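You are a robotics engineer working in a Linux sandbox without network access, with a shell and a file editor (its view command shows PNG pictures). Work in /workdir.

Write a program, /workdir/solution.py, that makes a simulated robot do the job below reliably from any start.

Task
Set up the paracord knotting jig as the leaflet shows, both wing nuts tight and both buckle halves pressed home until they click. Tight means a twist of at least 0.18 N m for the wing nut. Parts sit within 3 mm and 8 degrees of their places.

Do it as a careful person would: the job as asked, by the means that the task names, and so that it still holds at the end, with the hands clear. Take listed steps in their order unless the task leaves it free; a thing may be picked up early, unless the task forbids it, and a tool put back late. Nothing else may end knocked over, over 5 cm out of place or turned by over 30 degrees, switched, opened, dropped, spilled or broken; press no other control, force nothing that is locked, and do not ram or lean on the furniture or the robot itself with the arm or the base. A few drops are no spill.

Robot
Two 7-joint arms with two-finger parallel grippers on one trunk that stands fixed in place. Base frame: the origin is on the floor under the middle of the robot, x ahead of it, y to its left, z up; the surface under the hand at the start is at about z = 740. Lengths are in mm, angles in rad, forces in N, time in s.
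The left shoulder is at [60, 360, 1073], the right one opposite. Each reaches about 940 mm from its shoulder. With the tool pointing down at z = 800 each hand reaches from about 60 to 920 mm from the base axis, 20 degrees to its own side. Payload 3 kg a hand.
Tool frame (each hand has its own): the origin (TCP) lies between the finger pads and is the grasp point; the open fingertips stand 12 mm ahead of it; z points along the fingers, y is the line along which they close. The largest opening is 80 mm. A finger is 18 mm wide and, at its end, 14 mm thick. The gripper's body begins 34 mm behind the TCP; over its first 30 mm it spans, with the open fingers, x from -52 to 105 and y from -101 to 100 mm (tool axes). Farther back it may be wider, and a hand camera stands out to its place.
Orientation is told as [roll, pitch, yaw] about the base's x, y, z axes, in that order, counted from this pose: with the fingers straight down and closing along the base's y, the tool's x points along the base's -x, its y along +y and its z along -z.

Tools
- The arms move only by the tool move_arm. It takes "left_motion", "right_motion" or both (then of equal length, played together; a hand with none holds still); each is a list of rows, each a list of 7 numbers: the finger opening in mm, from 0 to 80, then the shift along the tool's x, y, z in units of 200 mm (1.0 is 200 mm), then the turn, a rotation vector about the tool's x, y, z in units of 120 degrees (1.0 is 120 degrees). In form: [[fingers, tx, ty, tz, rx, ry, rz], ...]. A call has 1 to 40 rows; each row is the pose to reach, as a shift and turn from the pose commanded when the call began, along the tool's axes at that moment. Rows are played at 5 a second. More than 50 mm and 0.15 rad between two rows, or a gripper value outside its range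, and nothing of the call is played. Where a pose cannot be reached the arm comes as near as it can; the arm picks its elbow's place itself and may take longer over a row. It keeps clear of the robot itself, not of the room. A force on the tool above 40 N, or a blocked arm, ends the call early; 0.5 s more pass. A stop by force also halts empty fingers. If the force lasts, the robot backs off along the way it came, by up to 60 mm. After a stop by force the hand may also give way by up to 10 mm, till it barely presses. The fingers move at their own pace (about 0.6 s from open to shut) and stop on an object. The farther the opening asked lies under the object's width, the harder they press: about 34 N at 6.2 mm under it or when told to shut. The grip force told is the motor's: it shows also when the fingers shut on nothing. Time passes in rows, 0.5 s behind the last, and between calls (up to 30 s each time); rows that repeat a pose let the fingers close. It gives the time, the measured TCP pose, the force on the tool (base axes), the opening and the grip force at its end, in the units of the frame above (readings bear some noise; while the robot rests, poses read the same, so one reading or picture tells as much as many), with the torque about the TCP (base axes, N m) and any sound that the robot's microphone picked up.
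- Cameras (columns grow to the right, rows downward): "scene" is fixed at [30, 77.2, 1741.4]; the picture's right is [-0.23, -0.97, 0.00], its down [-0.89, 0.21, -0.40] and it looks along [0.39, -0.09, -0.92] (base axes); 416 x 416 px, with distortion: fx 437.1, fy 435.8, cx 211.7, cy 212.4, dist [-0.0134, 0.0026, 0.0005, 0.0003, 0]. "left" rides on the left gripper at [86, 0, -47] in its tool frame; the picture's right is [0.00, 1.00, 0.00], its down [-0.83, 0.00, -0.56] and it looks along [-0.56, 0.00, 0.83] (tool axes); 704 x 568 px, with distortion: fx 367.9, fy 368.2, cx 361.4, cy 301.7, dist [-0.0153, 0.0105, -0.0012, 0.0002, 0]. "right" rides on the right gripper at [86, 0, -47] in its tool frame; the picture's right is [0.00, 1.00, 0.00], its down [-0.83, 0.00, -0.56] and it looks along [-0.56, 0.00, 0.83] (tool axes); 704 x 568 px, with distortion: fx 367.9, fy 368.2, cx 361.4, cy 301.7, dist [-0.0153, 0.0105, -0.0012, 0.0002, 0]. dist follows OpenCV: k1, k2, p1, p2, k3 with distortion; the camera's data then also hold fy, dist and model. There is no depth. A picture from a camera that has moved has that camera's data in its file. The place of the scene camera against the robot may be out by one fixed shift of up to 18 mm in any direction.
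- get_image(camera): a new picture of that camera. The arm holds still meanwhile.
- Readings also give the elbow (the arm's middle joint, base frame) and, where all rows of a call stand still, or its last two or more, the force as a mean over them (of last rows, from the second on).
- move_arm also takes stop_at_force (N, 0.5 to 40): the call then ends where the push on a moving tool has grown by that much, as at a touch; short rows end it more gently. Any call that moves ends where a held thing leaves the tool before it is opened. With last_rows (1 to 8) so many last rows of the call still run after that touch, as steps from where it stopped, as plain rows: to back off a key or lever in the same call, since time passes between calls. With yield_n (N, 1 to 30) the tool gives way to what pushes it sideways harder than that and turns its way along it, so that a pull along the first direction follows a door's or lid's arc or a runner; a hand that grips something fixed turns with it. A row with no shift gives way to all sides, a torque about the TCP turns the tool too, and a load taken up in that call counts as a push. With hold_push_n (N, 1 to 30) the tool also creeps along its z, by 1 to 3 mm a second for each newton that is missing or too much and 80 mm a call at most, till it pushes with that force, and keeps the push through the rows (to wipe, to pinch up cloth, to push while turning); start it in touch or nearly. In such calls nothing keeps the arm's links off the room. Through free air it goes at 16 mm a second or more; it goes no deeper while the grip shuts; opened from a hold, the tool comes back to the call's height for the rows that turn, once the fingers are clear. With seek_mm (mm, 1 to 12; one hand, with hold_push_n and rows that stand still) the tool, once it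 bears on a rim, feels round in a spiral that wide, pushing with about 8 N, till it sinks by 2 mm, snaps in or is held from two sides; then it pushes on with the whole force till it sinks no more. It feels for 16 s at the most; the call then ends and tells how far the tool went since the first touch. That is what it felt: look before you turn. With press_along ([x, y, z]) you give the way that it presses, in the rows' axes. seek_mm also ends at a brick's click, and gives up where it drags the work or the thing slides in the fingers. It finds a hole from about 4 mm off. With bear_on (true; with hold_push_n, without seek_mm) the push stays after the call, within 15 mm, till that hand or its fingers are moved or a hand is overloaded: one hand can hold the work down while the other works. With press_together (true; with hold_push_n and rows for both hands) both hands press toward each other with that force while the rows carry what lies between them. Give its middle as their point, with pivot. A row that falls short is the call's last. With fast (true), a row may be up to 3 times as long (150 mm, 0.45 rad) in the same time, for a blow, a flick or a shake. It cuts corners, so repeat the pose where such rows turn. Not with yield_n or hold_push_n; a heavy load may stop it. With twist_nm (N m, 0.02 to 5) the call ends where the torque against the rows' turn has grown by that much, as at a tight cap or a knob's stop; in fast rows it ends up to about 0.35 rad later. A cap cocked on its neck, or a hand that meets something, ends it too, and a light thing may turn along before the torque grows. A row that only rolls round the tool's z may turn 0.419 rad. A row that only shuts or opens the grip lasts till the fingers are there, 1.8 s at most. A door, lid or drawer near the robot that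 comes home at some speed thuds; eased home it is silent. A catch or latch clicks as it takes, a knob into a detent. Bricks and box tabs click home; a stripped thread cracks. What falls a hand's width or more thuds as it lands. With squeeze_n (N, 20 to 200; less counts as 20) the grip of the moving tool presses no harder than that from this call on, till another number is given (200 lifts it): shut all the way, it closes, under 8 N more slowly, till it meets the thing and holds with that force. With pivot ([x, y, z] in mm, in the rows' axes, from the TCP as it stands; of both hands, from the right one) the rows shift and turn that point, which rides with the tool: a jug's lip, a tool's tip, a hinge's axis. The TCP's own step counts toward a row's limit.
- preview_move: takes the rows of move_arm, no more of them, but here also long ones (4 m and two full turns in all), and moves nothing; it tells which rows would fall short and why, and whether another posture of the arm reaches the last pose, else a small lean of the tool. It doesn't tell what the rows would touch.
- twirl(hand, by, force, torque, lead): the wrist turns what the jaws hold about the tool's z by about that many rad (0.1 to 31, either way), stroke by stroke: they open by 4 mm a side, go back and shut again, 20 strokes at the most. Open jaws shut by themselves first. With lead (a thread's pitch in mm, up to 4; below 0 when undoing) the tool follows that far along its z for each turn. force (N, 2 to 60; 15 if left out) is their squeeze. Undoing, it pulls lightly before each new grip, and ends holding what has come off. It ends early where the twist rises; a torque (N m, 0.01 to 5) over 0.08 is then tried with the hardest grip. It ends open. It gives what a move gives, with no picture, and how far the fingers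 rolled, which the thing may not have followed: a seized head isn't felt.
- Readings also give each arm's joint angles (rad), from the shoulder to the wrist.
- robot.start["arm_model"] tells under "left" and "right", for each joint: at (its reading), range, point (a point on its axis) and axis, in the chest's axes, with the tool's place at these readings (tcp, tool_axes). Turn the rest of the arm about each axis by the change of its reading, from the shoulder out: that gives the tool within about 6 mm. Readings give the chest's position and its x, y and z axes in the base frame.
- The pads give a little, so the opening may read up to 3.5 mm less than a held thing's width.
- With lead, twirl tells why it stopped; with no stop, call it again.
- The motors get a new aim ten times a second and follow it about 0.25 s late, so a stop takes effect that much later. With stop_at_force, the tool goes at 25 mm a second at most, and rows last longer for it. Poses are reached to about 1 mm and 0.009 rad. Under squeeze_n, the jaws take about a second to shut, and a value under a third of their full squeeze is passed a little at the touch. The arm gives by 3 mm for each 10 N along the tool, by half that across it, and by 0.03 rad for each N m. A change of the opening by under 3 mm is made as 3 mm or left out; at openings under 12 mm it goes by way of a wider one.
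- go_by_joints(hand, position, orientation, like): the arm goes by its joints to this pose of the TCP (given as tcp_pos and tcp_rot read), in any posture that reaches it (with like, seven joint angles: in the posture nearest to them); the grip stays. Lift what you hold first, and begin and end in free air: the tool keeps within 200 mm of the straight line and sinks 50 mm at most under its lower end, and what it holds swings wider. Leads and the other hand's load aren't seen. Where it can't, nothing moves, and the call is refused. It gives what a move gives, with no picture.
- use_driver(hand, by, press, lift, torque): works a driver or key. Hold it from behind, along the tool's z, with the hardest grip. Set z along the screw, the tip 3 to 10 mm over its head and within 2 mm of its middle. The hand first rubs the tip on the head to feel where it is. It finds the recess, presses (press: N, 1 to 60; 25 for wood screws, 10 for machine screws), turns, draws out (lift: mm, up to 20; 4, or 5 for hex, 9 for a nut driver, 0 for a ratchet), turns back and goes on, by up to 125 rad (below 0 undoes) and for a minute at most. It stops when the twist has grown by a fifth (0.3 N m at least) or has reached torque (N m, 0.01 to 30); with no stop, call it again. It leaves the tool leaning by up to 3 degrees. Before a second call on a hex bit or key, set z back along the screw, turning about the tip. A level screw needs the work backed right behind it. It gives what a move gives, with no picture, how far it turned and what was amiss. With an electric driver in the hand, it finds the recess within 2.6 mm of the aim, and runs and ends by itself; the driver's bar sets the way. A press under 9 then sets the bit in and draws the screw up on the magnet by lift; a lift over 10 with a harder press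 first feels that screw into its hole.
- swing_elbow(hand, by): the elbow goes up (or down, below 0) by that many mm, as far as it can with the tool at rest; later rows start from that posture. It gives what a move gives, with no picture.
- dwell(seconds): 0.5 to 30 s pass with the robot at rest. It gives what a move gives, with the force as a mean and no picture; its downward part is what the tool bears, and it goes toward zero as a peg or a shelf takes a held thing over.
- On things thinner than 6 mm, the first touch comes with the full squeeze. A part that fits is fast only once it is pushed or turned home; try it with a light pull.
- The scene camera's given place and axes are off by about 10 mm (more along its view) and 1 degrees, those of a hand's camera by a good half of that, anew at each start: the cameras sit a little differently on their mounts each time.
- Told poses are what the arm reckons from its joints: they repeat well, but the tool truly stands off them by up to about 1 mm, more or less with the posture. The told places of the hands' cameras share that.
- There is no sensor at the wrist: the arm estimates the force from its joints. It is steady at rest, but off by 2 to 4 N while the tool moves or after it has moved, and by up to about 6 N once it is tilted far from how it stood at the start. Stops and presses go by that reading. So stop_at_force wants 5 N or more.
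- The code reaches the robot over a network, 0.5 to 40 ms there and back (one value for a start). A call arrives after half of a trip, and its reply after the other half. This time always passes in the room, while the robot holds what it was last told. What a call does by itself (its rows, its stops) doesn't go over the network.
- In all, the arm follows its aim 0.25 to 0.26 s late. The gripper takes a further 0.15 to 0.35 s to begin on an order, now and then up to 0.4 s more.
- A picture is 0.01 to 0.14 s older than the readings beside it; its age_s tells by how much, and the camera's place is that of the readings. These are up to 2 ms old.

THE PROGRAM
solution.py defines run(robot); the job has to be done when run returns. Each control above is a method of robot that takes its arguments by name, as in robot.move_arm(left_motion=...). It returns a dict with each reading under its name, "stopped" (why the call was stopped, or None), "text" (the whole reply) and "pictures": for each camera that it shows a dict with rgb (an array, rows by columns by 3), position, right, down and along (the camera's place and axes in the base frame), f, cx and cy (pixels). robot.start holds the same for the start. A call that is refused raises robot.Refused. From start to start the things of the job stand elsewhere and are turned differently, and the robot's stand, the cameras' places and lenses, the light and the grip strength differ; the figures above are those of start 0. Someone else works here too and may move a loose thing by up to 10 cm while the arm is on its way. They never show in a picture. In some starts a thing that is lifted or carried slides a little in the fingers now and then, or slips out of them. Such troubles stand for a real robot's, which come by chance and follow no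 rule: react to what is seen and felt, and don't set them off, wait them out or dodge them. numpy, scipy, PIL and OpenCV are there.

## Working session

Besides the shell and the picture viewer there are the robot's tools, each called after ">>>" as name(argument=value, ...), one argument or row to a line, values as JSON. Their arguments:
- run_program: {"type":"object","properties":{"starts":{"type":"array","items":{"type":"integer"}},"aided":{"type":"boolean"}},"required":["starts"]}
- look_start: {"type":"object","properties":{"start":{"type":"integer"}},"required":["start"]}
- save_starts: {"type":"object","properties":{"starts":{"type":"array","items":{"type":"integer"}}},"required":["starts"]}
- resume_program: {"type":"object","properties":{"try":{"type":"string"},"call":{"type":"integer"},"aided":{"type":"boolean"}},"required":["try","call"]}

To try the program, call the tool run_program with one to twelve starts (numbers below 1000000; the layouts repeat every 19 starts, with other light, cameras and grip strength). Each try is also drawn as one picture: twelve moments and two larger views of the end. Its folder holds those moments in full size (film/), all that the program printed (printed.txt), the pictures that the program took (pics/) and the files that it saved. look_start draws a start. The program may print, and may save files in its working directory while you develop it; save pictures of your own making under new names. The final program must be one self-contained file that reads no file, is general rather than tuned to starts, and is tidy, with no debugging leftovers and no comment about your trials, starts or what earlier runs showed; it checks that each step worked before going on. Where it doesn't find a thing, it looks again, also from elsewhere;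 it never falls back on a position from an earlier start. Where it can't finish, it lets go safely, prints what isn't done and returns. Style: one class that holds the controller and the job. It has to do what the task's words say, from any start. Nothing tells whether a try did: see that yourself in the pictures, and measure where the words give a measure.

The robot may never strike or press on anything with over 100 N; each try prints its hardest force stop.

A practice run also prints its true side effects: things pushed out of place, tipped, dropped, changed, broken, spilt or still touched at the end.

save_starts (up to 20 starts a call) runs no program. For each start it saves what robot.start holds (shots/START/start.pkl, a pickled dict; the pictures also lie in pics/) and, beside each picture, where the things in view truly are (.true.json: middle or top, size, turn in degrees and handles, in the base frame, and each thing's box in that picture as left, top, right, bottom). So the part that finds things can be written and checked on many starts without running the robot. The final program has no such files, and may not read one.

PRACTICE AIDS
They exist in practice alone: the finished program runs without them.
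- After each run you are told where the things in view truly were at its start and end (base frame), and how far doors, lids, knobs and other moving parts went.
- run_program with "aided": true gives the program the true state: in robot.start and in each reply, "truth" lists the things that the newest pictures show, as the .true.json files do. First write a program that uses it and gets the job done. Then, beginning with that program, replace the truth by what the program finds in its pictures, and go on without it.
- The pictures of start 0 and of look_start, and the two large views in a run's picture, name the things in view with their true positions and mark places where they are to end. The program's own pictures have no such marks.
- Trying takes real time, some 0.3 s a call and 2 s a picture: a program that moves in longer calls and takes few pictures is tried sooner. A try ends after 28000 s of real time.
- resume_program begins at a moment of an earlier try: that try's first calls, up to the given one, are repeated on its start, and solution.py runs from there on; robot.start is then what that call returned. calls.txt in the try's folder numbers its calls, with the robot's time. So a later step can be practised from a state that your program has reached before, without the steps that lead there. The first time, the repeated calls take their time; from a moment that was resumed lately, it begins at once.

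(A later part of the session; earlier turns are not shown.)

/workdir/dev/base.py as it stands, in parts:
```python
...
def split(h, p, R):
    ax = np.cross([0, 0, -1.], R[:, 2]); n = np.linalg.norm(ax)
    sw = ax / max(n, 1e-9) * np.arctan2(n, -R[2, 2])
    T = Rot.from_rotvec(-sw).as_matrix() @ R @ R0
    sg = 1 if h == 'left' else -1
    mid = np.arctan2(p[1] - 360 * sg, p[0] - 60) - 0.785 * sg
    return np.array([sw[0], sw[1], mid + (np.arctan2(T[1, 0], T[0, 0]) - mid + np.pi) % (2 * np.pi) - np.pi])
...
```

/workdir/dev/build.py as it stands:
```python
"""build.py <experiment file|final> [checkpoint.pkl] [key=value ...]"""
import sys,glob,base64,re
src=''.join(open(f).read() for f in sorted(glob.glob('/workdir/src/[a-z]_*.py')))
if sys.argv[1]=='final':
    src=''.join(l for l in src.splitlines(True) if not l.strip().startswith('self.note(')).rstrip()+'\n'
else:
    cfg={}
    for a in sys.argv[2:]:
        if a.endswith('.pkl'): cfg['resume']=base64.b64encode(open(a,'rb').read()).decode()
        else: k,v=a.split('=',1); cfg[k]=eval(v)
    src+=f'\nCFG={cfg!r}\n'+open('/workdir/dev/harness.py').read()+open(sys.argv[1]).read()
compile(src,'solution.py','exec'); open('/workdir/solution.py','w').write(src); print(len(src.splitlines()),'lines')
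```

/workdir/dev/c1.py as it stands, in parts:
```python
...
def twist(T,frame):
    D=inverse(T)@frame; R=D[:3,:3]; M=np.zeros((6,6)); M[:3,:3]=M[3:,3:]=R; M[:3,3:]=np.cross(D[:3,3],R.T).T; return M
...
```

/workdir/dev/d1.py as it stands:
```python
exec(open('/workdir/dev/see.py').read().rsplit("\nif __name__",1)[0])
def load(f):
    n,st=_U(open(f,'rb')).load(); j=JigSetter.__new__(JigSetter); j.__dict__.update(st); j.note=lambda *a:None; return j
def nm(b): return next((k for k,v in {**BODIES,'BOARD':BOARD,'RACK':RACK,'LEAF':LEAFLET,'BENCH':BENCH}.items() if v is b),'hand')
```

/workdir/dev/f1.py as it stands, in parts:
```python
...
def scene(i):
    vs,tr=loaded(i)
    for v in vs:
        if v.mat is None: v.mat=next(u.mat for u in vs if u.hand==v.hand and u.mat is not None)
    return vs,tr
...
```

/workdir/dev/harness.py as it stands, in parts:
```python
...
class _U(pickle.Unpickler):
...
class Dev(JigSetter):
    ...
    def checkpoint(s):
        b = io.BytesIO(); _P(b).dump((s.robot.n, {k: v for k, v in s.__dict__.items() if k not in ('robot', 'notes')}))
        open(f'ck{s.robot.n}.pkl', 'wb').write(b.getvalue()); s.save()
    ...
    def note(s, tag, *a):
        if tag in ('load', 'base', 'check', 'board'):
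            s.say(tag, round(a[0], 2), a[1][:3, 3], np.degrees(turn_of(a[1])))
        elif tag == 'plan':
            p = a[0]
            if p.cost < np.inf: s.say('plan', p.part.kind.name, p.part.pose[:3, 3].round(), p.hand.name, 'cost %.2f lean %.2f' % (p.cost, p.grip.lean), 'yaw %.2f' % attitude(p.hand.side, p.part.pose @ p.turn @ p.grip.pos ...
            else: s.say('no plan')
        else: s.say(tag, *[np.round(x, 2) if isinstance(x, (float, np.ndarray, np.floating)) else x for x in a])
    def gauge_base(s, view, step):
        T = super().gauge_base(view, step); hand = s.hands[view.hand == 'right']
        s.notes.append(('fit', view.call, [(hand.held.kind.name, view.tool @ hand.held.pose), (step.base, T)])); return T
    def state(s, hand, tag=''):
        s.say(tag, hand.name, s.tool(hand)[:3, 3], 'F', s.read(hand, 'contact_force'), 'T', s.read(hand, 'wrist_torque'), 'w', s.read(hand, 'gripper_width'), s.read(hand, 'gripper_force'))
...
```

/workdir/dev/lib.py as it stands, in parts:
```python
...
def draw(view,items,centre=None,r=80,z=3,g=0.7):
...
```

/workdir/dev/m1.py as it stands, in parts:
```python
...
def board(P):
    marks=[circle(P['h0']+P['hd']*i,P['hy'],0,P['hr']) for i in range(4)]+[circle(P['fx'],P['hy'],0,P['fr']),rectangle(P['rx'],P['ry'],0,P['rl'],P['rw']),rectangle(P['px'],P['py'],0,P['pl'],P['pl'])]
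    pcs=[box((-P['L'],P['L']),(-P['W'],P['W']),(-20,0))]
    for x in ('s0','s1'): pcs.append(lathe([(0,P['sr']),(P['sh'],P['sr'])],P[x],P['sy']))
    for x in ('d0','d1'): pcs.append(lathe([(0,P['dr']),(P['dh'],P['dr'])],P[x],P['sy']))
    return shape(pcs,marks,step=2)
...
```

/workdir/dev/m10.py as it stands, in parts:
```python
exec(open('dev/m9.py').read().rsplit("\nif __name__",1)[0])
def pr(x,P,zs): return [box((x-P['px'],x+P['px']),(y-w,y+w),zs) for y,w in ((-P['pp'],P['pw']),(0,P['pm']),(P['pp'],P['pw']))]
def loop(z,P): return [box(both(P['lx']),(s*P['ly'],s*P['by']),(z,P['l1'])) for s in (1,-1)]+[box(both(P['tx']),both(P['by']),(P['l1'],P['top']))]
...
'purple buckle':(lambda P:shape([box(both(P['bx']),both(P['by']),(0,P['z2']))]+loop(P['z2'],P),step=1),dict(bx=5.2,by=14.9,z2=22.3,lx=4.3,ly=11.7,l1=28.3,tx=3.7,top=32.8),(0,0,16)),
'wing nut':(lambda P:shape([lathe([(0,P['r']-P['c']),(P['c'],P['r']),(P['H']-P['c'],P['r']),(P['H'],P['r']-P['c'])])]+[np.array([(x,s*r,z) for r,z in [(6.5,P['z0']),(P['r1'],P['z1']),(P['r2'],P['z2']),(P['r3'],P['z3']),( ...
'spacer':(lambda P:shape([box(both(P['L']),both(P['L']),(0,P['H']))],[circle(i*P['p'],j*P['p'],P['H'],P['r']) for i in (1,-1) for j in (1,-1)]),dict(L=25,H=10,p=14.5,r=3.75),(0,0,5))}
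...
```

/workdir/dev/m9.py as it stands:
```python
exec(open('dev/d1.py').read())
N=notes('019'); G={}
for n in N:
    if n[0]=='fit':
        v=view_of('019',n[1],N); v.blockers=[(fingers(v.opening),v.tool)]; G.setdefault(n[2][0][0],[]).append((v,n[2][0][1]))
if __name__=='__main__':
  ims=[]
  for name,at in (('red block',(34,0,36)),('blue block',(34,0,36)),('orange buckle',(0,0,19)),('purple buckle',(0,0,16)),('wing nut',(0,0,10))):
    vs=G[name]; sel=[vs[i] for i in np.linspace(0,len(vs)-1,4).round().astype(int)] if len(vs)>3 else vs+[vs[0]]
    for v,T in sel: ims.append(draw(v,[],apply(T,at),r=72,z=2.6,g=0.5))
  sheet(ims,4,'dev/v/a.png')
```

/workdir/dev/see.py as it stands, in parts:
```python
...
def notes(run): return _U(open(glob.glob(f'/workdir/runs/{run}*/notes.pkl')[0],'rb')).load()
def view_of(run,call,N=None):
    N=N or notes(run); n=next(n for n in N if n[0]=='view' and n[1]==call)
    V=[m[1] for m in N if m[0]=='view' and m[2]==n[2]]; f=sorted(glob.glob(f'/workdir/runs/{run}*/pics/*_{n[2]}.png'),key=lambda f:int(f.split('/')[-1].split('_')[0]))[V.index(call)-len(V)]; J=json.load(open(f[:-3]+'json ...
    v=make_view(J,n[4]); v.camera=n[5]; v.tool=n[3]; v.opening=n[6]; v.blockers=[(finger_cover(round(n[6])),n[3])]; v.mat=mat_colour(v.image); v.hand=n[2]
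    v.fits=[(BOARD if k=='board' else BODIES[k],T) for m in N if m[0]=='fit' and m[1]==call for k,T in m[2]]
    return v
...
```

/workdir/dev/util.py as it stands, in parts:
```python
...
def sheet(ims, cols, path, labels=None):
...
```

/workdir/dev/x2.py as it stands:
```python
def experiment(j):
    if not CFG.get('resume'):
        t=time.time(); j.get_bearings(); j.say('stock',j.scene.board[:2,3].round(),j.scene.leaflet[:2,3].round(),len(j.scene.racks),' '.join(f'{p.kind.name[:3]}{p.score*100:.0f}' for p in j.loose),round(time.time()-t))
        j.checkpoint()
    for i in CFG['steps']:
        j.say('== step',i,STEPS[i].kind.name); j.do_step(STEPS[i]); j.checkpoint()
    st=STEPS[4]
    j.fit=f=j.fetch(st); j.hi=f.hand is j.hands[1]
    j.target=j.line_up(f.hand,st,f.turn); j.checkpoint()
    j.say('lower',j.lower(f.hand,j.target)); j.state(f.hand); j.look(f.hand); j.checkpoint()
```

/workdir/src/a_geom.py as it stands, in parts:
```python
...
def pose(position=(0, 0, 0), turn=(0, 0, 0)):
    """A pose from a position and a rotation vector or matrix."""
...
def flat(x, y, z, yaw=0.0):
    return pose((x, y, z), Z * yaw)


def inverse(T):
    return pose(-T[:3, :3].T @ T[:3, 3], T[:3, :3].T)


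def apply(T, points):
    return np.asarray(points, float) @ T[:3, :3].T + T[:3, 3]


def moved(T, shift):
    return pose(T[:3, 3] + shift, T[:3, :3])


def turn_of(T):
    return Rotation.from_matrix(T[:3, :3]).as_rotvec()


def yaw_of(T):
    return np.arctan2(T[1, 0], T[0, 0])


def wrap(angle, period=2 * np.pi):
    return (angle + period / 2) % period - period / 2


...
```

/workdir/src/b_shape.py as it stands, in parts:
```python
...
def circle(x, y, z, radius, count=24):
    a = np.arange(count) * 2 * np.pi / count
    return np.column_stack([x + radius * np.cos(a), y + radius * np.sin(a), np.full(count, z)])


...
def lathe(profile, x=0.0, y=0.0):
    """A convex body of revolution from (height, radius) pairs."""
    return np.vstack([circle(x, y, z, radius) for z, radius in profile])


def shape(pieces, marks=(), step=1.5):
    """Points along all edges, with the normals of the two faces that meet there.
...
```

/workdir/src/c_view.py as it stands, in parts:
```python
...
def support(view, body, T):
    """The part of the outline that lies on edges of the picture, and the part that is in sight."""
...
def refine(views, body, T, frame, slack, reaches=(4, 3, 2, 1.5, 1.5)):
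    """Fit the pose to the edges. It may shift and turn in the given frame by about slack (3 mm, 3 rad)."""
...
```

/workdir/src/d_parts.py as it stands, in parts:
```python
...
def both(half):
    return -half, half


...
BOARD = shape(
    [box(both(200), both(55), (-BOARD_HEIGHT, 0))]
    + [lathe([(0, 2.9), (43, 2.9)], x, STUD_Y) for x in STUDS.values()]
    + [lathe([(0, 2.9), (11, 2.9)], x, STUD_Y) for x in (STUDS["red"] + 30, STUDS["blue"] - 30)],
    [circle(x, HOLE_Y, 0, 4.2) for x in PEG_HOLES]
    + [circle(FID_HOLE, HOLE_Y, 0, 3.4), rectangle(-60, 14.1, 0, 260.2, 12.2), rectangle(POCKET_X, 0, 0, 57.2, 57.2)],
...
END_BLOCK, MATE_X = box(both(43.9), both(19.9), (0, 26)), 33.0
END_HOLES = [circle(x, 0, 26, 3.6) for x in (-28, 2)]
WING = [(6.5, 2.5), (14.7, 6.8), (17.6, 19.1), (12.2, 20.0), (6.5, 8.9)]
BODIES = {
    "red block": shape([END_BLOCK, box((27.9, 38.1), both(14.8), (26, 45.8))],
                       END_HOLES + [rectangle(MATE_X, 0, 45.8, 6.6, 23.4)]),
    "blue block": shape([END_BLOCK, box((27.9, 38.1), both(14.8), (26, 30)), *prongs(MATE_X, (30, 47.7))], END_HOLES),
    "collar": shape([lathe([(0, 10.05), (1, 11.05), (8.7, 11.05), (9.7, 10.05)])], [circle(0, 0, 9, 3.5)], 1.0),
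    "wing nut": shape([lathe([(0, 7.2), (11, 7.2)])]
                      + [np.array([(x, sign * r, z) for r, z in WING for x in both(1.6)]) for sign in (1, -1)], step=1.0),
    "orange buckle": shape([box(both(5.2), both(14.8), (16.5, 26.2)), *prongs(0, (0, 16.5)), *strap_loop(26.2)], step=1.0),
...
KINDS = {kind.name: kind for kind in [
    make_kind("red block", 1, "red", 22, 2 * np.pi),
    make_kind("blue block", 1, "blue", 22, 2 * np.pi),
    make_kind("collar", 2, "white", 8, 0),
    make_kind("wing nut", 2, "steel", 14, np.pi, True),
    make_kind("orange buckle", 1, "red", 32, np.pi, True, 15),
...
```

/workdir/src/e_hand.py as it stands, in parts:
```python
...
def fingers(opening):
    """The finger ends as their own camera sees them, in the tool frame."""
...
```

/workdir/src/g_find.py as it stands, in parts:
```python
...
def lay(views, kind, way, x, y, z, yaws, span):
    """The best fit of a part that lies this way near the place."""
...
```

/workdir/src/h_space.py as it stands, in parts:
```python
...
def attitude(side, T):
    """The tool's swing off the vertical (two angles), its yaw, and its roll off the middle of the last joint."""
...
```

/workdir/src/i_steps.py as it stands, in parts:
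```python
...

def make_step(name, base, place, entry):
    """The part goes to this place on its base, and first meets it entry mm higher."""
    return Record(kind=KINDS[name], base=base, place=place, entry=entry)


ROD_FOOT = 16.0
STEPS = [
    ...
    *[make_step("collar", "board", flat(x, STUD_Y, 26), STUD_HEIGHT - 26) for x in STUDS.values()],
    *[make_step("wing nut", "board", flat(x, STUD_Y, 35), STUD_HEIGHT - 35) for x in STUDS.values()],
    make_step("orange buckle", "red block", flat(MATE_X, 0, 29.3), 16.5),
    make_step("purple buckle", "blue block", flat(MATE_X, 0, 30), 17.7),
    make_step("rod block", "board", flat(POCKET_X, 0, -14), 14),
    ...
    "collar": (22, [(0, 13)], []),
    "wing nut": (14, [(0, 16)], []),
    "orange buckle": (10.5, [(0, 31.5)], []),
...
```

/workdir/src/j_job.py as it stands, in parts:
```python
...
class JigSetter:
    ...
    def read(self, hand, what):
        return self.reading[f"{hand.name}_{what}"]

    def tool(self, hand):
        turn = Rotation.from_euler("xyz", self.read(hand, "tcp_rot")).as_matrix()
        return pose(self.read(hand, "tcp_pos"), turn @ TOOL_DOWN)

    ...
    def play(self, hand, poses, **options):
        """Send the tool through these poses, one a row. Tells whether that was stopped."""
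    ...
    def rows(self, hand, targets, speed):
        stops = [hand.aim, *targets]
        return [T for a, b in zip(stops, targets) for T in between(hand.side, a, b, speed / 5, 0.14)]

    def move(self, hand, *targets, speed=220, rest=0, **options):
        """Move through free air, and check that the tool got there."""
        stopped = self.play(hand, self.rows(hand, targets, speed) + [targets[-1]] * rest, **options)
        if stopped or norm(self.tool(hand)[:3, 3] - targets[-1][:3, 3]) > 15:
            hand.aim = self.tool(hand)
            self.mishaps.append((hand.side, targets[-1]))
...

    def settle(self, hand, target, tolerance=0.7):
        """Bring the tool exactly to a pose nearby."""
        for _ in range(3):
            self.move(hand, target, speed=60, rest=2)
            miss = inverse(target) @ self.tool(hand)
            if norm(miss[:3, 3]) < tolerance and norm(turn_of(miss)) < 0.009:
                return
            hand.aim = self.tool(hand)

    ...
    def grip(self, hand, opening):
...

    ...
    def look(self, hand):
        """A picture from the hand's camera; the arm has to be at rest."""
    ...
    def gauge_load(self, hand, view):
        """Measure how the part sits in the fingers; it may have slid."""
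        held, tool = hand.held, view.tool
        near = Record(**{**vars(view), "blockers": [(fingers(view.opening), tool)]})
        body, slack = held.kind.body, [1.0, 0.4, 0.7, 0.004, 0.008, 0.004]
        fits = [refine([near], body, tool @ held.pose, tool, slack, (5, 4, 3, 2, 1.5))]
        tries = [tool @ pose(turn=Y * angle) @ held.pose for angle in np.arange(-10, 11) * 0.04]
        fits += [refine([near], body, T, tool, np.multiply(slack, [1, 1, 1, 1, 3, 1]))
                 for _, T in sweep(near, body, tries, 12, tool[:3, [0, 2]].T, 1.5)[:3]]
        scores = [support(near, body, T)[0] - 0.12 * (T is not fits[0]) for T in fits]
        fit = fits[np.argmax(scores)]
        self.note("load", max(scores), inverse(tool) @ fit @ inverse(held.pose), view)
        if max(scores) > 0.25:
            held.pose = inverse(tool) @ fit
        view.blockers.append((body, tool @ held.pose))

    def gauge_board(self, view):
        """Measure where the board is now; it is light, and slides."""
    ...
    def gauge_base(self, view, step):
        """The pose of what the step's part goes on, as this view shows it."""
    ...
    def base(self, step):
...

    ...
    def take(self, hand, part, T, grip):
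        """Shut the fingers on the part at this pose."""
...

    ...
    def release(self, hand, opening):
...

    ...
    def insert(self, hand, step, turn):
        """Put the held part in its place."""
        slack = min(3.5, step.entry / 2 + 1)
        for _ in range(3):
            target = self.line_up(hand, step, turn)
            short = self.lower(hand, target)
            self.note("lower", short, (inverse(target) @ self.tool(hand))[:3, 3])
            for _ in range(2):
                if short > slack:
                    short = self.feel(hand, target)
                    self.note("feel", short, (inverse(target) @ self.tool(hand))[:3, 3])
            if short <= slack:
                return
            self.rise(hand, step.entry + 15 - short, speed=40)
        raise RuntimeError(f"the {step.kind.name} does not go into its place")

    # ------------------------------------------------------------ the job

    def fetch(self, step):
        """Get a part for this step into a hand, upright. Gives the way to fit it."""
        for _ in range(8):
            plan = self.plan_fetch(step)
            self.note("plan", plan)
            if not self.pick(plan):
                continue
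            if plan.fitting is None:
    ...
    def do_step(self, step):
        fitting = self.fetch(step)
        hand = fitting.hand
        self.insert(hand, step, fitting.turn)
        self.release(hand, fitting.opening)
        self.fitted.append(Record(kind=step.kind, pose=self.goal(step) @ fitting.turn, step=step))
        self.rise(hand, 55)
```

>>> resume_program(
  try="021_start1",
  call=123,
)

```text
start 1: the program ran to its end; ended at 251 s after 24 calls; force stops 0; side effects: knot collar is still touched; knot nut is still touched; picture: runs/022_start1/film.png
truly, at the start (base frame, mm): jig board middle [522.0, 135.0, 772.0], turned -91.0 degrees; red end block middle [338.0, 253.0, 763.0], turned -109.0 degrees; nylon collar middle [701.0, 462.0, 744.0], turned 14.0 degrees; blue end block middle [335.0, 53.0, 764.0], turned 113.0 degrees; nylon collar middle [557.0, -99.0, 744.0], turned 39.0 degrees; rod block middle [362.0, 154.0, 758.0], turned -167.0 degrees; knotting rod middle [532.0, 434.0, 792.0], turned -90.0 degrees; cord peg middle [288.0, 395.0, 760.0], turned -73.0 degrees; knotting rod middle [532.0, 386.0, 792.0], turned -90.0 degrees; cord peg middle [429.0, 482.0, 760.0], turned 172.0 degrees; knotting rod middle [482.0, 434.0, 792.0], turned -90.0 degrees; cord peg middle [482.0, 483.0, 760.0], turned 24.0 degrees; knotting rod middle [482.0, 386.0, 792.0], turned -90.0 degrees; cord peg middle [430.0, 205.0, 760.0], turned -177.0 degrees; core ball middle [410.0, -61.0, 754.0], turned 58.0 degrees; rod spacer middle [414.0, 38.0, 745.0], turned -103.0 degrees
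truly, at the end (base frame, mm): jig board middle [522.0, 135.0, 772.0], turned -91.0 degrees; red end block middle [502.0, 282.0, 783.0], turned -91.0 degrees; nylon collar middle [503.0, 311.0, 790.0], turned 71.0 degrees; blue end block middle [499.0, 91.0, 784.0], turned 89.0 degrees; nylon collar middle [499.0, 63.0, 790.0], turned 158.0 degrees; rod block middle [362.0, 154.0, 758.0], turned -167.0 degrees; knotting rod middle [532.0, 434.0, 792.0], turned -90.0 degrees; cord peg middle [288.0, 395.0, 760.0], turned -73.0 degrees; knotting rod middle [532.0, 386.0, 792.0], turned -90.0 degrees; cord peg middle [429.0, 482.0, 760.0], turned 172.0 degrees; knotting rod middle [482.0, 434.0, 792.0], turned -90.0 degrees; cord peg middle [482.0, 483.0, 760.0], turned 24.0 degrees; knotting rod middle [482.0, 386.0, 792.0], turned -90.0 degrees; cord peg middle [430.0, 205.0, 760.0], turned -177.0 degrees; core ball middle [410.0, -61.0, 754.0], turned 58.0 degrees; rod spacer middle [414.0, 38.0, 745.0], turned -103.0 degrees
 123    0.0  left [503.1 311.5 817.1] F [-0.1, 0.5, 0.8] T [-0.07, 0.04, 0.06] w 14.9 40.9
 124  209.8 0 turned -180 left [502.5 310.9 815.2] F [-2.1, -2.3, 0.2] T [0.01, 0.02, -0.14] w 14.9 39.1
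 128  214.5   regrip left [504.2 312.3 814.8] F [0.7, 0.8, -0.1] T [-0.12, 0.17, -0.2] w 14.9 40.7
 129  219.0 1 turned -180 left [502.9 311.2 813.9] F [-3.0, -0.6, 2.4] T [-0.09, 0.2, -0.09] w 14.9 40.2
 133  224.1   regrip left [504.3 312.5 812.7] F [0.9, 0.0, -0.6] T [0.03, 0.1, -0.01] w 14.9 40.9
 134  227.0 2 turned 180 left [503.9 312.1 812.3] F [0.1, -0.2, 4.0] T [-0.02, 0.19, -0.07] w 14.9 40.8
 137  231.4   regrip left [503.6 311.5 811.1] F [0.2, 1.6, -0.3] T [-0.22, 0.16, -0.01] w 15.2 40.9
 138  234.4 3 turned 180 left [503.9 312.1 810.9] F [2.3, 3.0, 2.1] T [-0.1, 0.18, -0.03] w 14.9 40.9
 141  238.8   regrip left [502.3 310.7 809.7] F [0.6, -0.9, -0.5] T [0.03, 0.09, -0.14] w 15.2 41.3
 142  242.1 4 turned 180 left [503.8 311.9 808.9] F [1.5, 2.5, 4.1] T [-0.03, -0.02, -0.1] w 15.2 40.3
 145  247.1   regrip left [502.  310.5 807.6] F [1.1, 0.4, -0.5] T [-0.08, 0.18, -0.14] w 15.2 40.9
   [146 move_arm] stopped in row 11 (left hand): the torque grew by the amount asked
 146  251.4 5 turned 147 left [502.6 311.4 807.2] F [-0.1, 0.6, 0.0] T [-0.03, 0.14, -0.06] w 15.2 41.1
```

```bash
cd /workdir && export OMP_NUM_THREADS=1 OPENBLAS_NUM_THREADS=1 && python dev/see.py 022 126r:10,100 131r:10,100 147r:10,100
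```

```text
(no output)
```

View /workdir/dev/v/a.png

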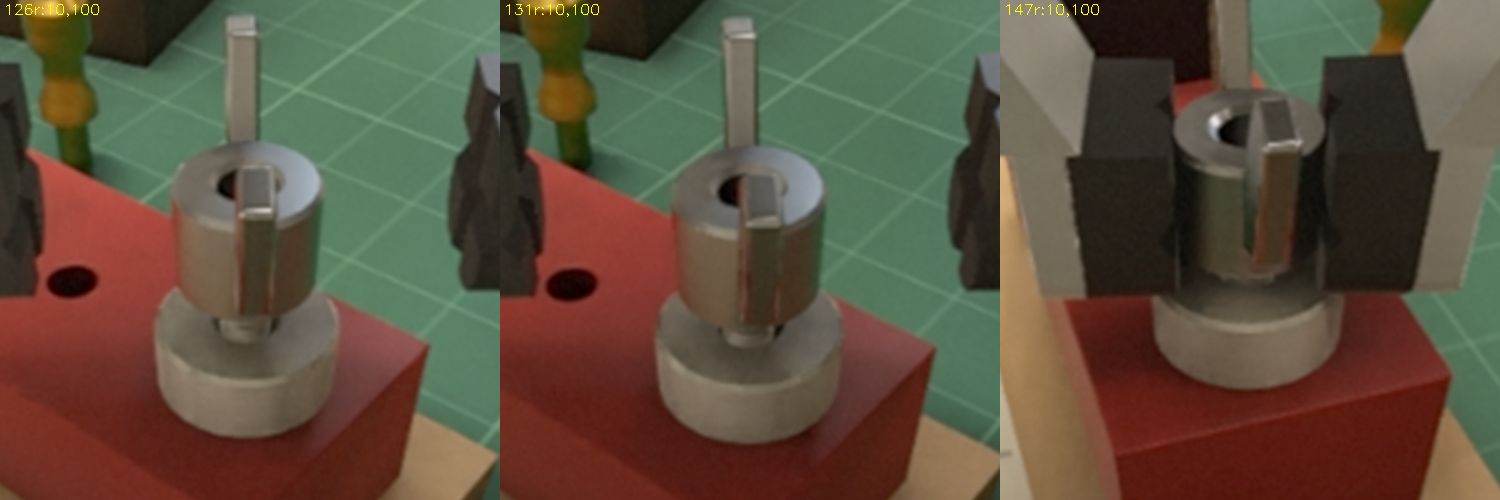

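```bash
cd /workdir && export OMP_NUM_THREADS=1 OPENBLAS_NUM_THREADS=1 && cat > dev/m11.py <<'E'
exec(open('dev/m10.py').read().split("ims=[]")[0].replace("exec(open('dev/m9.py').read().rsplit(\"\\nif __name__\",1)[0])","exec(open('dev/d1.py').read())"))
f=lambda P:shape([lathe([(0,P['r']-P['c']),(P['c'],P['r']),(P['H']-P['c'],P['r']),(P['H'],P['r']-P['c'])])]+[np.array([(x,s*r,z) for r,z in [(6.5,P['z0']),(P['r1'],P['z1']),(P['r2'],P['z2']),(P['r3'],P['z3']),(6.5,P['z4'])] for x in both(P['t'])]) for s in (1,-1)],[circle(0,0,P['H'],P['hr'])],step=1)
P0=dict(r=7.4,c=.5,H=11.5,z0=2.4,r1=14.9,z1=6.7,r2=17.8,z2=19,r3=12.5,z3=20.2,z4=9,t=1.6,hr=3.3)
j=load('runs/022_start1/ck147.pkl'); S=j.scene.board@flat(-175,-22,0); print(S[:3,3])
vs=[view_of('021',123)]+[view_of('022',c) for c in (126,131,147)]; ims=[]; Ts=[]
for v in vs:
    v.blockers=[(fingers(v.opening),v.tool)]
    C=S@flat(0,0,26); v.blockers+=[(BODIES['wing nut'],flat(*S[:2,3],800,yaw_of(v.tool)+np.pi/2))]
    C=refine([v],BODIES['collar'],C,C,[2,2,0,0,0,0]); v.blockers.pop()
    b=f(P0); tr=[flat(*C[:2,3],S[2,3]+z,yaw_of(v.tool)+np.pi/2+a) for z in np.arange(34,45,1.) for a in np.arange(-.25,.26,.05)]
    T=max(tr,key=lambda T:support(v,b,T)[0]); T=refine([v],b,T,T,[.2,.2,2,0,0,.1]); Ts.append(T)
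    print((C-S)[:3,3],(T-S)[:3,3],np.degrees(wrap(yaw_of(T)-yaw_of(v.tool)-np.pi/2)),support(v,b,T),v.tool[2,3]-S[2,3])
v0=view_of('021',111); v0.blockers=[]; T=lay([v0],KINDS['wing nut'],KINDS['wing nut'].standing,332,6,740.3,np.arange(12)*np.pi/12,5).pose
vs.append(v0); Ts.append(T)
P=dict(P0,**{f'{k}{i}':0 for i in range(5) for k in ('dx','dy','dz','aa')})
build=lambda P:[(v,b,T@flat(P[f'dx{i}'],P[f'dy{i}'],P[f'dz{i}'],P[f'aa{i}'])) for b in [f(P)] for i,(v,T) in enumerate(zip(vs,Ts))]
P=icp(P,[k for k in P if k!='dz4'],build,(4,3,2,1.5),prior={k:(.2 if k[:2] in('dx','dy') and k[2]!='4' else 1.) for k in P if k[0]!='a'})
sheet([draw(v,[(b,T)],apply(T,(0,0,8)),r=90,z=2.2) for v,b,T in build(P)],5,'dev/v/a.png')
E
python dev/m11.py | sed 's/±0\.[0-9][0-9]//g'
```

```text
[502.39 310.91 760.26]
[-0.23 -0.27 26.  ] [-0.2  -0.3  41.74] -12.624851307712483 (np.float64(0.4681770127119216), np.float64(0.8719881411657597)) 56.844763223908444
[ 0.84  0.69 26.  ] [ 0.9   0.67 41.6 ] 1.2442641605413114 (np.float64(0.4316731596158533), np.float64(1.0)) 55.044763223908376
[ 2.16  1.78 26.  ] [ 2.21  1.73 41.06] 2.373592798183158 (np.float64(0.41468115392230515), np.float64(1.0)) 53.6447632239084
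[ 0.19  0.72 26.  ] [ 0.24  0.75 38.35] 5.839646527959322 (np.float64(0.4076519855151763), np.float64(0.8711914056195096)) 46.94476322390847
rms 0.358 trust 0.42 r=7.44 c=-0.43 H=10.92 z0=2.62 r1=15.51 z1=6.98 r2=17.91 z2=19.07 r3=11.75 z3=19.87 z4=9.25 t=1.41 hr=3.30±1.00 dx0=-0.04 dy0=-0.04 dz0=-0.24 aa0=-0.0077 dx1=-0.14 dy1=0.01 dz1=-0.12 aa1=0.0126 dx2=-0.11 dy2=0.00 dz2=-0.17 aa2=-0.0071 dx3=0.00 dy3=0.02 dz3=0.85 aa3=0.0050 dx4=0.05 dy4=0.57 aa4=0.0055
```

View /workdir/dev/v/a.png

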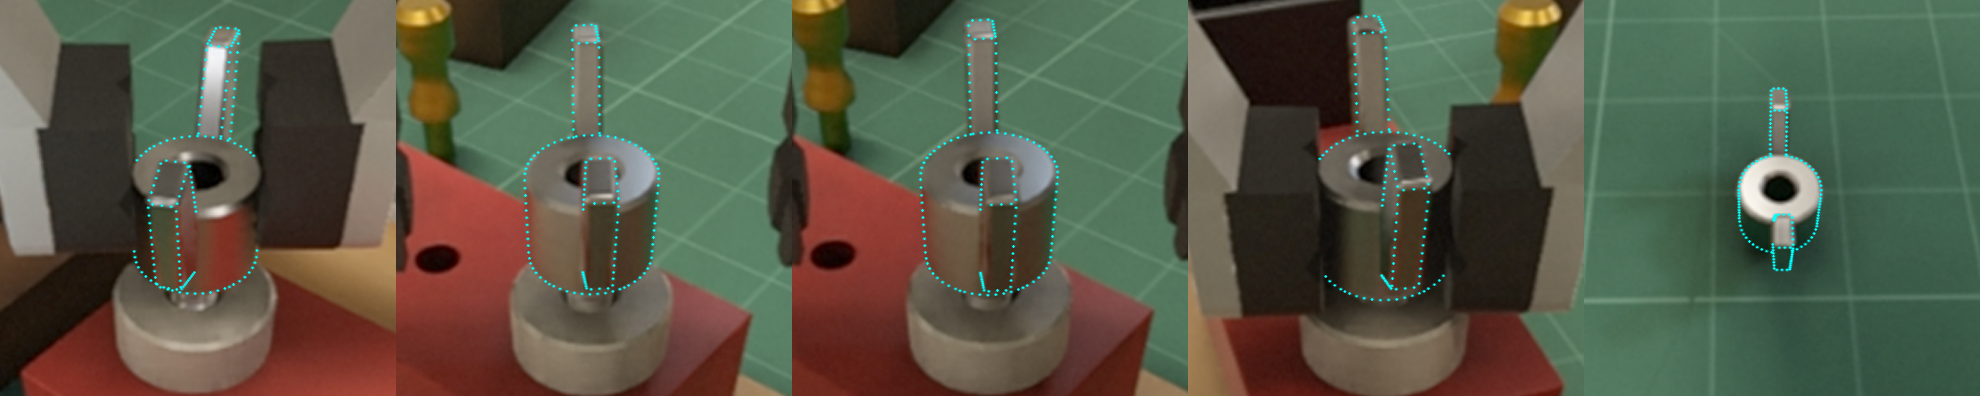

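```bash
cd /workdir && python - <<'E'
p='src/d_parts.py'; s=open(p).read()
def rep(a,b):
    global s
    assert a in s,a; s=s.replace(a,b)
rep("WING = [(6.5, 2.5), (14.7, 6.8), (17.6, 19.1), (12.2, 20.0), (6.5, 8.9)]","WING = [(6.5, 2.5), (15.0, 6.9), (17.7, 19.1), (12.0, 20.0), (6.5, 9.0)]")
rep("lathe([(0, 7.2), (11, 7.2)])","lathe([(0, 7.4), (11, 7.4)])"); rep("both(1.6)]) for sign in (1, -1)], step=1.0),","both(1.5)]) for sign in (1, -1)],\n                      [circle(0, 0, 11, 3.2)], 1.0),")
open(p,'w').write(s)
p='src/i_steps.py'; s=open(p).read()
rep('"wing nut": (14, [(0, 16)], [])','"wing nut": (15.5, [(0, 14.5)], [])'); open(p,'w').write(s)
E
cat > dev/x3.py <<'E'
def experiment(j):
    h=j.hands[0]; T0=j.tool(h); h.aim=T0; j.state(h); B=moved(T0,Z*(760.3+35+14.8-T0[2,3]))
    for k in range(18):
        A=h.aim
        st=j.play(h,[A@pose(Z*a/2/np.pi,Z*a) for a in np.arange(1,13)*np.pi/12],twist_nm=0.3,**({'hold_push_n':4} if k<1 else {})); j.state(h,f'{k} turned {np.degrees(turn_of(inverse(A)@j.tool(h))[2]):.0f}')
        if st: break
        h.aim=j.tool(h); j.grip(h,46)
        j.play(h,[B@pose(turn=Z*a) for a in np.arange(7,-1,-1)*np.pi/8])
        j.grip(h,5)
    j.look(h); j.checkpoint()
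    for tw in (0.3,0.3,0.5,0.8):
        A=h.aim; st=j.play(h,[A@pose(turn=Z*a) for a in np.arange(1,21)*0.03],twist_nm=tw); j.state(h,f'{tw} turned {np.degrees(turn_of(inverse(A)@j.tool(h))[2]):.0f}'); j.look(h)
E
python dev/build.py dev/x3.py runs/021_start1/ck123.pkl
```

```text
1451 lines
```

>>> resume_program(
  try="021_start1",
  call=123,
)

```text
start 1: the program ran to its end; ended at 211 s after 3 calls; force stops 0; side effects: none; picture: runs/023_start1/film.png
truly, at the start (base frame, mm): jig board middle [522.0, 135.0, 772.0], turned -91.0 degrees; red end block middle [338.0, 253.0, 763.0], turned -109.0 degrees; nylon collar middle [701.0, 462.0, 744.0], turned 14.0 degrees; blue end block middle [335.0, 53.0, 764.0], turned 113.0 degrees; nylon collar middle [557.0, -99.0, 744.0], turned 39.0 degrees; rod block middle [362.0, 154.0, 758.0], turned -167.0 degrees; knotting rod middle [532.0, 434.0, 792.0], turned -90.0 degrees; cord peg middle [288.0, 395.0, 760.0], turned -73.0 degrees; knotting rod middle [532.0, 386.0, 792.0], turned -90.0 degrees; cord peg middle [429.0, 482.0, 760.0], turned 172.0 degrees; knotting rod middle [482.0, 434.0, 792.0], turned -90.0 degrees; cord peg middle [482.0, 483.0, 760.0], turned 24.0 degrees; knotting rod middle [482.0, 386.0, 792.0], turned -90.0 degrees; cord peg middle [430.0, 205.0, 760.0], turned -177.0 degrees; core ball middle [410.0, -61.0, 754.0], turned 58.0 degrees; rod spacer middle [414.0, 38.0, 745.0], turned -103.0 degrees
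truly, at the end (base frame, mm): jig board middle [522.0, 135.0, 772.0], turned -91.0 degrees; red end block middle [502.0, 282.0, 783.0], turned -91.0 degrees; nylon collar middle [503.0, 311.0, 790.0], turned 72.0 degrees; blue end block middle [500.0, 91.0, 784.0], turned 89.0 degrees; rod block middle [362.0, 154.0, 758.0], turned -167.0 degrees; knotting rod middle [532.0, 434.0, 792.0], turned -90.0 degrees; cord peg middle [288.0, 395.0, 760.0], turned -73.0 degrees; knotting rod middle [532.0, 386.0, 792.0], turned -90.0 degrees; cord peg middle [429.0, 482.0, 760.0], turned 172.0 degrees; knotting rod middle [482.0, 434.0, 792.0], turned -90.0 degrees; cord peg middle [482.0, 483.0, 760.0], turned 24.0 degrees; knotting rod middle [482.0, 386.0, 792.0], turned -90.0 degrees; cord peg middle [430.0, 205.0, 760.0], turned -177.0 degrees; lacing fid middle [481.0, -166.0, 784.0], turned -67.0 degrees; pronged buckle middle [467.0, -108.0, 745.0], turned -30.0 degrees; wing nut middle [488.0, 526.0, 748.0], turned 30.0 degrees
 123    0.0  left [503.1 311.5 817.1] F [-0.1, 0.5, 0.8] T [-0.07, 0.04, 0.06] w 14.9 40.9
 124  209.8 0 turned -180 left [502.2 310.6 815.2] F [-3.6, -1.6, 3.1] T [0.04, 0.04, -0.1] w 14.9 39.1
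       ~~~~~~~~~~~~~~~~~~~^^^^^^^^^^^^^^^^^^^^^^^^^^^^^^^^^^^^^^^^^^^^^^^^^^^^^^^^^^^^^^^
  File "solution.py", line 1399, in f
    s.n += 1; out = getattr(s.r, name)(**kw); s.t = out.get('time_s', s.t)
                    ~~~~~~~~~~~~~~~~~~^^^^^^
           ~~~~~~~~~~~~^^
Refused: row 1 steps farther than a row can; nothing moved
```

```bash
cd /workdir && sed -i 's/h.aim=j.tool(h); j.grip(h,46)/j.grip(h,46); j.play(h,[B@pose(turn=Z*np.pi)])/' dev/x3.py && python dev/build.py dev/x3.py runs/021_start1/ck123.pkl
```

```text
1451 lines
```

>>> resume_program(
  try="021_start1",
  call=123,
)

```text
start 1: the program ran to its end; ended at 319 s after 70 calls; force stops 0; side effects: knot nut is still touched; picture: runs/024_start1/film.png
truly, at the start (base frame, mm): jig board middle [522.0, 135.0, 772.0], turned -91.0 degrees; red end block middle [338.0, 253.0, 763.0], turned -109.0 degrees; nylon collar middle [701.0, 462.0, 744.0], turned 14.0 degrees; blue end block middle [335.0, 53.0, 764.0], turned 113.0 degrees; nylon collar middle [557.0, -99.0, 744.0], turned 39.0 degrees; rod block middle [362.0, 154.0, 758.0], turned -167.0 degrees; knotting rod middle [532.0, 434.0, 792.0], turned -90.0 degrees; cord peg middle [288.0, 395.0, 760.0], turned -73.0 degrees; knotting rod middle [532.0, 386.0, 792.0], turned -90.0 degrees; cord peg middle [429.0, 482.0, 760.0], turned 172.0 degrees; knotting rod middle [482.0, 434.0, 792.0], turned -90.0 degrees; cord peg middle [482.0, 483.0, 760.0], turned 24.0 degrees; knotting rod middle [482.0, 386.0, 792.0], turned -90.0 degrees; cord peg middle [430.0, 205.0, 760.0], turned -177.0 degrees; core ball middle [410.0, -61.0, 754.0], turned 58.0 degrees; rod spacer middle [414.0, 38.0, 745.0], turned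 -103.0 degrees
truly, at the end (base frame, mm): jig board middle [515.0, 136.0, 772.0], turned -95.0 degrees; red end block middle [505.0, 284.0, 783.0], turned -95.0 degrees; nylon collar middle [508.0, 312.0, 790.0], turned 63.0 degrees; blue end block middle [489.0, 93.0, 784.0], turned 85.0 degrees; nylon collar middle [487.0, 65.0, 790.0], turned 146.0 degrees; rod block middle [362.0, 154.0, 758.0], turned -167.0 degrees; knotting rod middle [532.0, 434.0, 792.0], turned -90.0 degrees; cord peg middle [288.0, 395.0, 760.0], turned -73.0 degrees; knotting rod middle [532.0, 386.0, 792.0], turned -90.0 degrees; cord peg middle [429.0, 482.0, 760.0], turned 172.0 degrees; knotting rod middle [482.0, 434.0, 792.0], turned -90.0 degrees; cord peg middle [482.0, 483.0, 760.0], turned 24.0 degrees; knotting rod middle [482.0, 386.0, 792.0], turned -90.0 degrees; cord peg middle [430.0, 205.0, 760.0], turned -177.0 degrees; core ball middle [410.0, -61.0, 754.0], turned 58.0 degrees; rod spacer middle [414.0, 38.0, 745.0], turned -103.0 degrees
 123    0.0  left [503.1 311.5 817.1] F [-0.1, 0.5, 0.8] T [-0.07, 0.04, 0.06] w 14.9 40.9
 124  209.8 0 turned -180 left [502.2 310.6 815.2] F [-3.6, -1.6, 3.1] T [0.04, 0.04, -0.1] w 14.9 39.1
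 129  218.5 1 turned -180 left [503.8 312.9 808.2] F [-3.0, 1.6, 1.8] T [0.13, 0.17, -0.18] w 15.2 41.0
 134  227.0 2 turned -180 left [505.  311.9 808.4] F [3.3, -1.8, -0.1] T [0.08, 0.25, -0.13] w 15.2 40.6
 139  235.0 3 turned -180 left [504.4 313.  808.5] F [0.0, 1.6, -0.1] T [-0.04, 0.16, -0.13] w 15.2 40.9
 144  243.1 4 turned -180 left [504.9 311.6 808.8] F [0.9, 0.1, -0.6] T [-0.11, 0.21, -0.1] w 15.2 41.0
 149  251.4 5 turned -180 left [504.1 313.4 808.7] F [-2.5, 2.0, 0.1] T [-0.02, 0.04, -0.1] w 15.2 41.1
 154  260.3 6 turned -180 left [504.8 311.8 808.5] F [1.9, -1.5, -0.3] T [-0.13, 0.02, -0.07] w 15.2 40.6
 159  268.4 7 turned -180 left [504.3 312.9 808.1] F [-2.2, 1.2, 0.5] T [-0.03, 0.0, -0.08] w 15.2 41.1
 164  276.7 8 turned -180 left [504.5 311.5 808.7] F [1.7, -2.0, -1.2] T [-0.04, 0.05, -0.17] w 14.9 40.3
 169  285.5 9 turned -180 left [504.1 313.3 808.2] F [-0.2, 4.4, 0.0] T [0.0, 0.22, -0.06] w 14.9 37.7
 174  294.0 10 turned -180 left [504.2 311.3 808.6] F [2.0, -2.1, -0.2] T [0.07, 0.3, -0.1] w 14.5 36.3
 179  302.5 11 turned 180 left [504.  313.7 808.2] F [0.0, 3.7, 1.4] T [0.11, 0.26, -0.09] w 14.9 37.9
   [184 move_arm] stopped in row 5 (left hand): the torque grew by the amount asked
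 184  309.2 12 turned 57 left [504.9 312.9 808.5] F [-2.8, 1.9, 0.7] T [-0.1, 0.06, -0.1] w 14.9 38.4
   [186 move_arm] stopped in row 4 (left hand): the torque grew by the amount asked
 186  310.5 0.3 turned 3 left [505.3 313.  808.5] F [0.0, -0.5, -0.7] T [0.11, -0.03, 0.02] w 14.9 39.2
   [188 move_arm] stopped in row 3 (left hand): the torque grew by the amount asked
 188  311.6 0.3 turned 1 left [505.3 313.  808.5] F [-1.2, 0.9, 0.1] T [0.0, 0.07, -0.01] w 14.9 39.2
   [190 move_arm] stopped in row 3 (left hand): the torque grew by the amount asked
 190  312.8 0.5 turned 2 left [505.5 312.8 808.6] F [-0.7, -0.6, -0.6] T [-0.02, -0.15, 0.14] w 14.9 39.2
 192  319.4 0.8 turned 33 left [505.8 313.2 808.7] F [3.9, 0.4, -2.0] T [-0.02, -0.07, 0.62] w 17.2 40.9
```

```bash
cd /workdir && export OMP_NUM_THREADS=1 OPENBLAS_NUM_THREADS=1 && python - <<'E'
exec(open('dev/d1.py').read())
j=load('runs/024_start1/ck185.pkl'); B=j.scene.board; ims=[]
for c in (185,187,189,191,193):
    v=view_of('024',c); v.blockers=[(fingers(v.opening),v.tool)]
    try: j.gauge_board(v)
    except RuntimeError as e: print(e)
    S=j.scene.board@flat(-175,-22,0); b=BODIES['wing nut']
    tr=[flat(*S[:2,3],S[2,3]+z,yaw_of(v.tool)+np.pi/2+a) for z in np.arange(33,45,1.) for a in np.arange(-.6,.61,.05)]
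    T=max(tr,key=lambda T:support(v,b,T)[0]); T=refine([v],b,T,T,[.5,.5,2,0,0,.1])
    print(c,np.degrees(yaw_of(j.scene.board)).round(2),(T-S)[:3,3],np.degrees(yaw_of(T)-yaw_of(S)).round(1),np.degrees(wrap(yaw_of(T)-yaw_of(v.tool)-np.pi/2)).round(1),support(v,b,T)[0])
    ims.append(draw(v,[(b,T),(BOARD,j.scene.board)],apply(T,(0,0,0)),r=200,z=1))
sheet(ims,5,'dev/v/a.png')
E
```

```text
185 -94.06 [-0.05 -0.44 34.68] 6.0 20.4 0.4780062644012036
187 -94.03 [-0.28 -0.23 34.85] 1.1 18.8 0.34362206572816595
189 -94.06 [-0.13 -0.26 34.74] 6.2 24.4 0.4243396458039061
191 -94.03 [-0.15 -0.3  34.89] 5.9 25.9 0.43139800300094333
193 -95.12 [-0.15  0.06 35.31] -28.3 23.7 0.2827049871459159
```

View /workdir/dev/v/a.png

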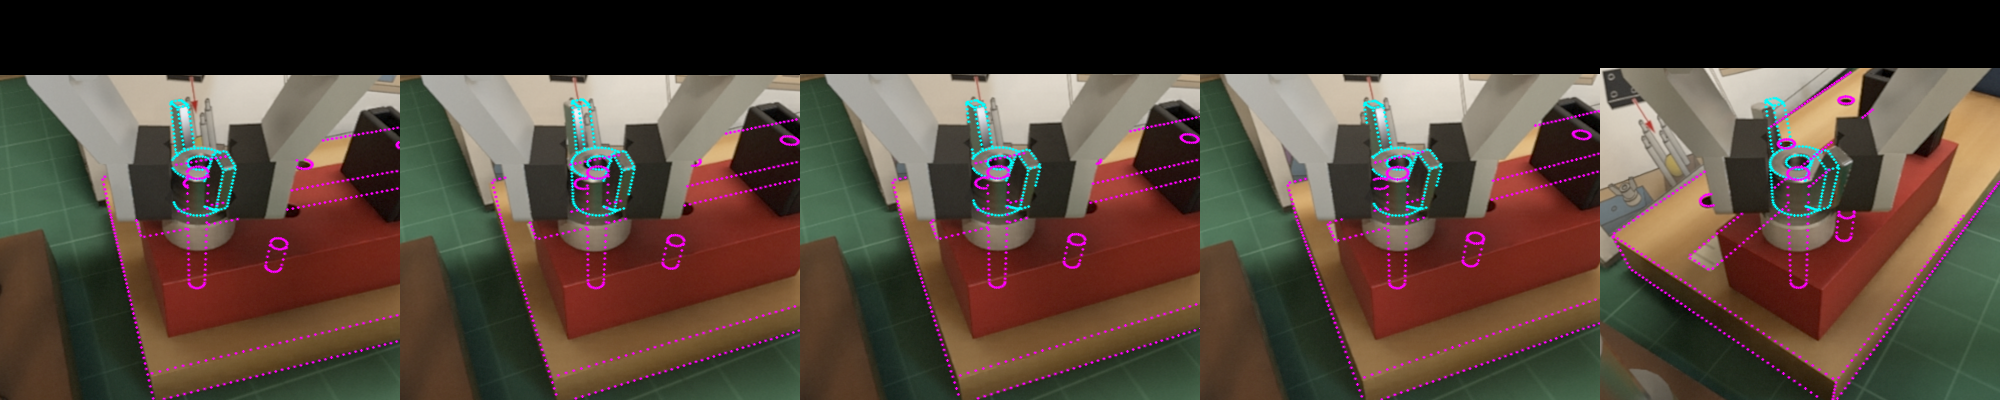

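```bash
cd /workdir
python - <<'E'
p='src/j_job.py'; s=open(p).read()
def rep(a,b):
    global s
    assert a in s,a; s=s.replace(a,b)
rep('''        body, slack = held.kind.body, [1.0, 0.4, 0.7, 0.004, 0.008, 0.004]
        fits = [refine([near], body, tool @ held.pose, tool, slack, (5, 4, 3, 2, 1.5))]
''','''        body, slack = held.kind.body, [1.0, 0.4, 0.7, 0.004, 0.008, 0.004]
        if held.kind.name == "wing nut" and held.way.upright:
            spins = [held.pose @ flat(0, 0, 0, angle) for angle in np.arange(-12, 13) * 0.04]
            held.pose, slack[5] = max(spins, key=lambda T: support(near, body, tool @ T)[0]), 0.03
        fits = [refine([near], body, tool @ held.pose, tool, slack, (5, 4, 3, 2, 1.5))]
''')
rep('''        slack = min(3.5, step.entry / 2 + 1)
        for _ in range(3):''','''        for _ in range(3):''')
s=s.replace("short > slack","short > step.rest").replace("short <= slack:\n                return","short <= step.rest:\n                return target")
rep('''    # ------------------------------------------------------------ the job
''','''    def twist(self, hand, start, angle, **options):
        """Turn the nut on to this angle from the start of the stroke. Tells whether it got tight."""
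        end = start @ pose(Z * angle / (2 * np.pi) * PITCH, Z * angle)
        while self.play(hand, self.rows(hand, [end], 50), twist_nm=TIGHT, **options):
            firm = self.play(hand, [hand.aim @ pose(turn=Z * 0.03 * i) for i in range(1, 16)], twist_nm=TIGHT)
            self.note("twist", firm, attitude(hand.side, self.tool(hand))[1])
            if firm or attitude(hand.side, hand.aim)[1] < attitude(hand.side, end)[1]:
                return firm
        return False

    def screw_down(self, hand, step, fitting):
        """Run the nut down its stud by half turns till it is tight."""
        start, tight = hand.aim, False
        for stroke in range(24):
            tight = self.twist(hand, start, np.pi, **{"hold_push_n": 4} if stroke == 0 else {})
            self.release(hand, fitting.opening)
            if tight:
                break
            if stroke % 4 == 0:
                start = self.gauge_base(self.look(hand), step) @ step.place @ fitting.turn @ fitting.grip.pose
            self.move(hand, start, rest=1)
            self.settle(hand, start)
            self.take(hand, Record(kind=step.kind, way=step.kind.standing), start @ inverse(fitting.grip.pose), fitting.grip)
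        self.note("strokes", stroke, tight)
        if not tight:
            raise RuntimeError("the wing nut does not get tight")

    # ------------------------------------------------------------ the job
''')
rep('''        self.release(hand, fitting.opening)
        self.fitted.append''','''        if step.kind.name == "wing nut":
            self.screw_down(hand, step, fitting)
            fitting.turn = flat(0, 0, 0, yaw_of(inverse(self.scene.board) @ self.tool(hand) @ inverse(fitting.grip.pose)))
        else:
            self.release(hand, fitting.opening)
        self.fitted.append''')
open(p,'w').write(s)
p='src/i_steps.py'; s=open(p).read()
rep('''def make_step(name, base, place, entry):
    """The part goes to this place on its base, and first meets it entry mm higher."""
    return Record(kind=KINDS[name], base=base, place=place, entry=entry)''','''def make_step(name, base, place, entry, rest=3.0):
    """The part goes to this place on its base. It meets the base entry mm higher, and slides in freely to rest mm."""
    return Record(kind=KINDS[name], base=base, place=place, entry=entry, rest=rest)''')
rep("STUD_HEIGHT - 35) for","STUD_HEIGHT - 35, 8) for"); rep("29.3), 16.5)","29.3), 16.5, 12)"); rep("30), 17.7)","30), 17.7, 13)")
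rep("ROD_FOOT = 16.0","ROD_FOOT, PITCH, TIGHT = 16.0, 1.0, 0.3")
open(p,'w').write(s)
p='dev/harness.py'; s=open(p).read()
rep("s.notes.append(('fit', view.call, [(hand.held.kind.name, view.tool @ hand.held.pose), (step.base, T)])); return T","s.notes.append(('fit', view.call, [(hand.held.kind.name, view.tool @ hand.held.pose)] if hand.held else [])); s.notes[-1][2].append((step.base, T)); return T")
open(p,'w').write(s)
E
sed -i 's/st=STEPS\[4\]/st=STEPS[CFG["then"]]/' dev/x2.py
python - <<'E'
exec(open('/workdir/dev/d1.py').read())
import io
for f in ('95',):
    n,st=_U(open(f'/workdir/runs/021_start1/ck{f}.pkl','rb')).load(); print(st['scene'].leaflet[:3,3])
E
python dev/build.py dev/x2.py runs/021_start1/ck95.pkl "steps=[4,5]" then=6
```

```text
[596.14 126.11 740.  ]
1482 lines
```

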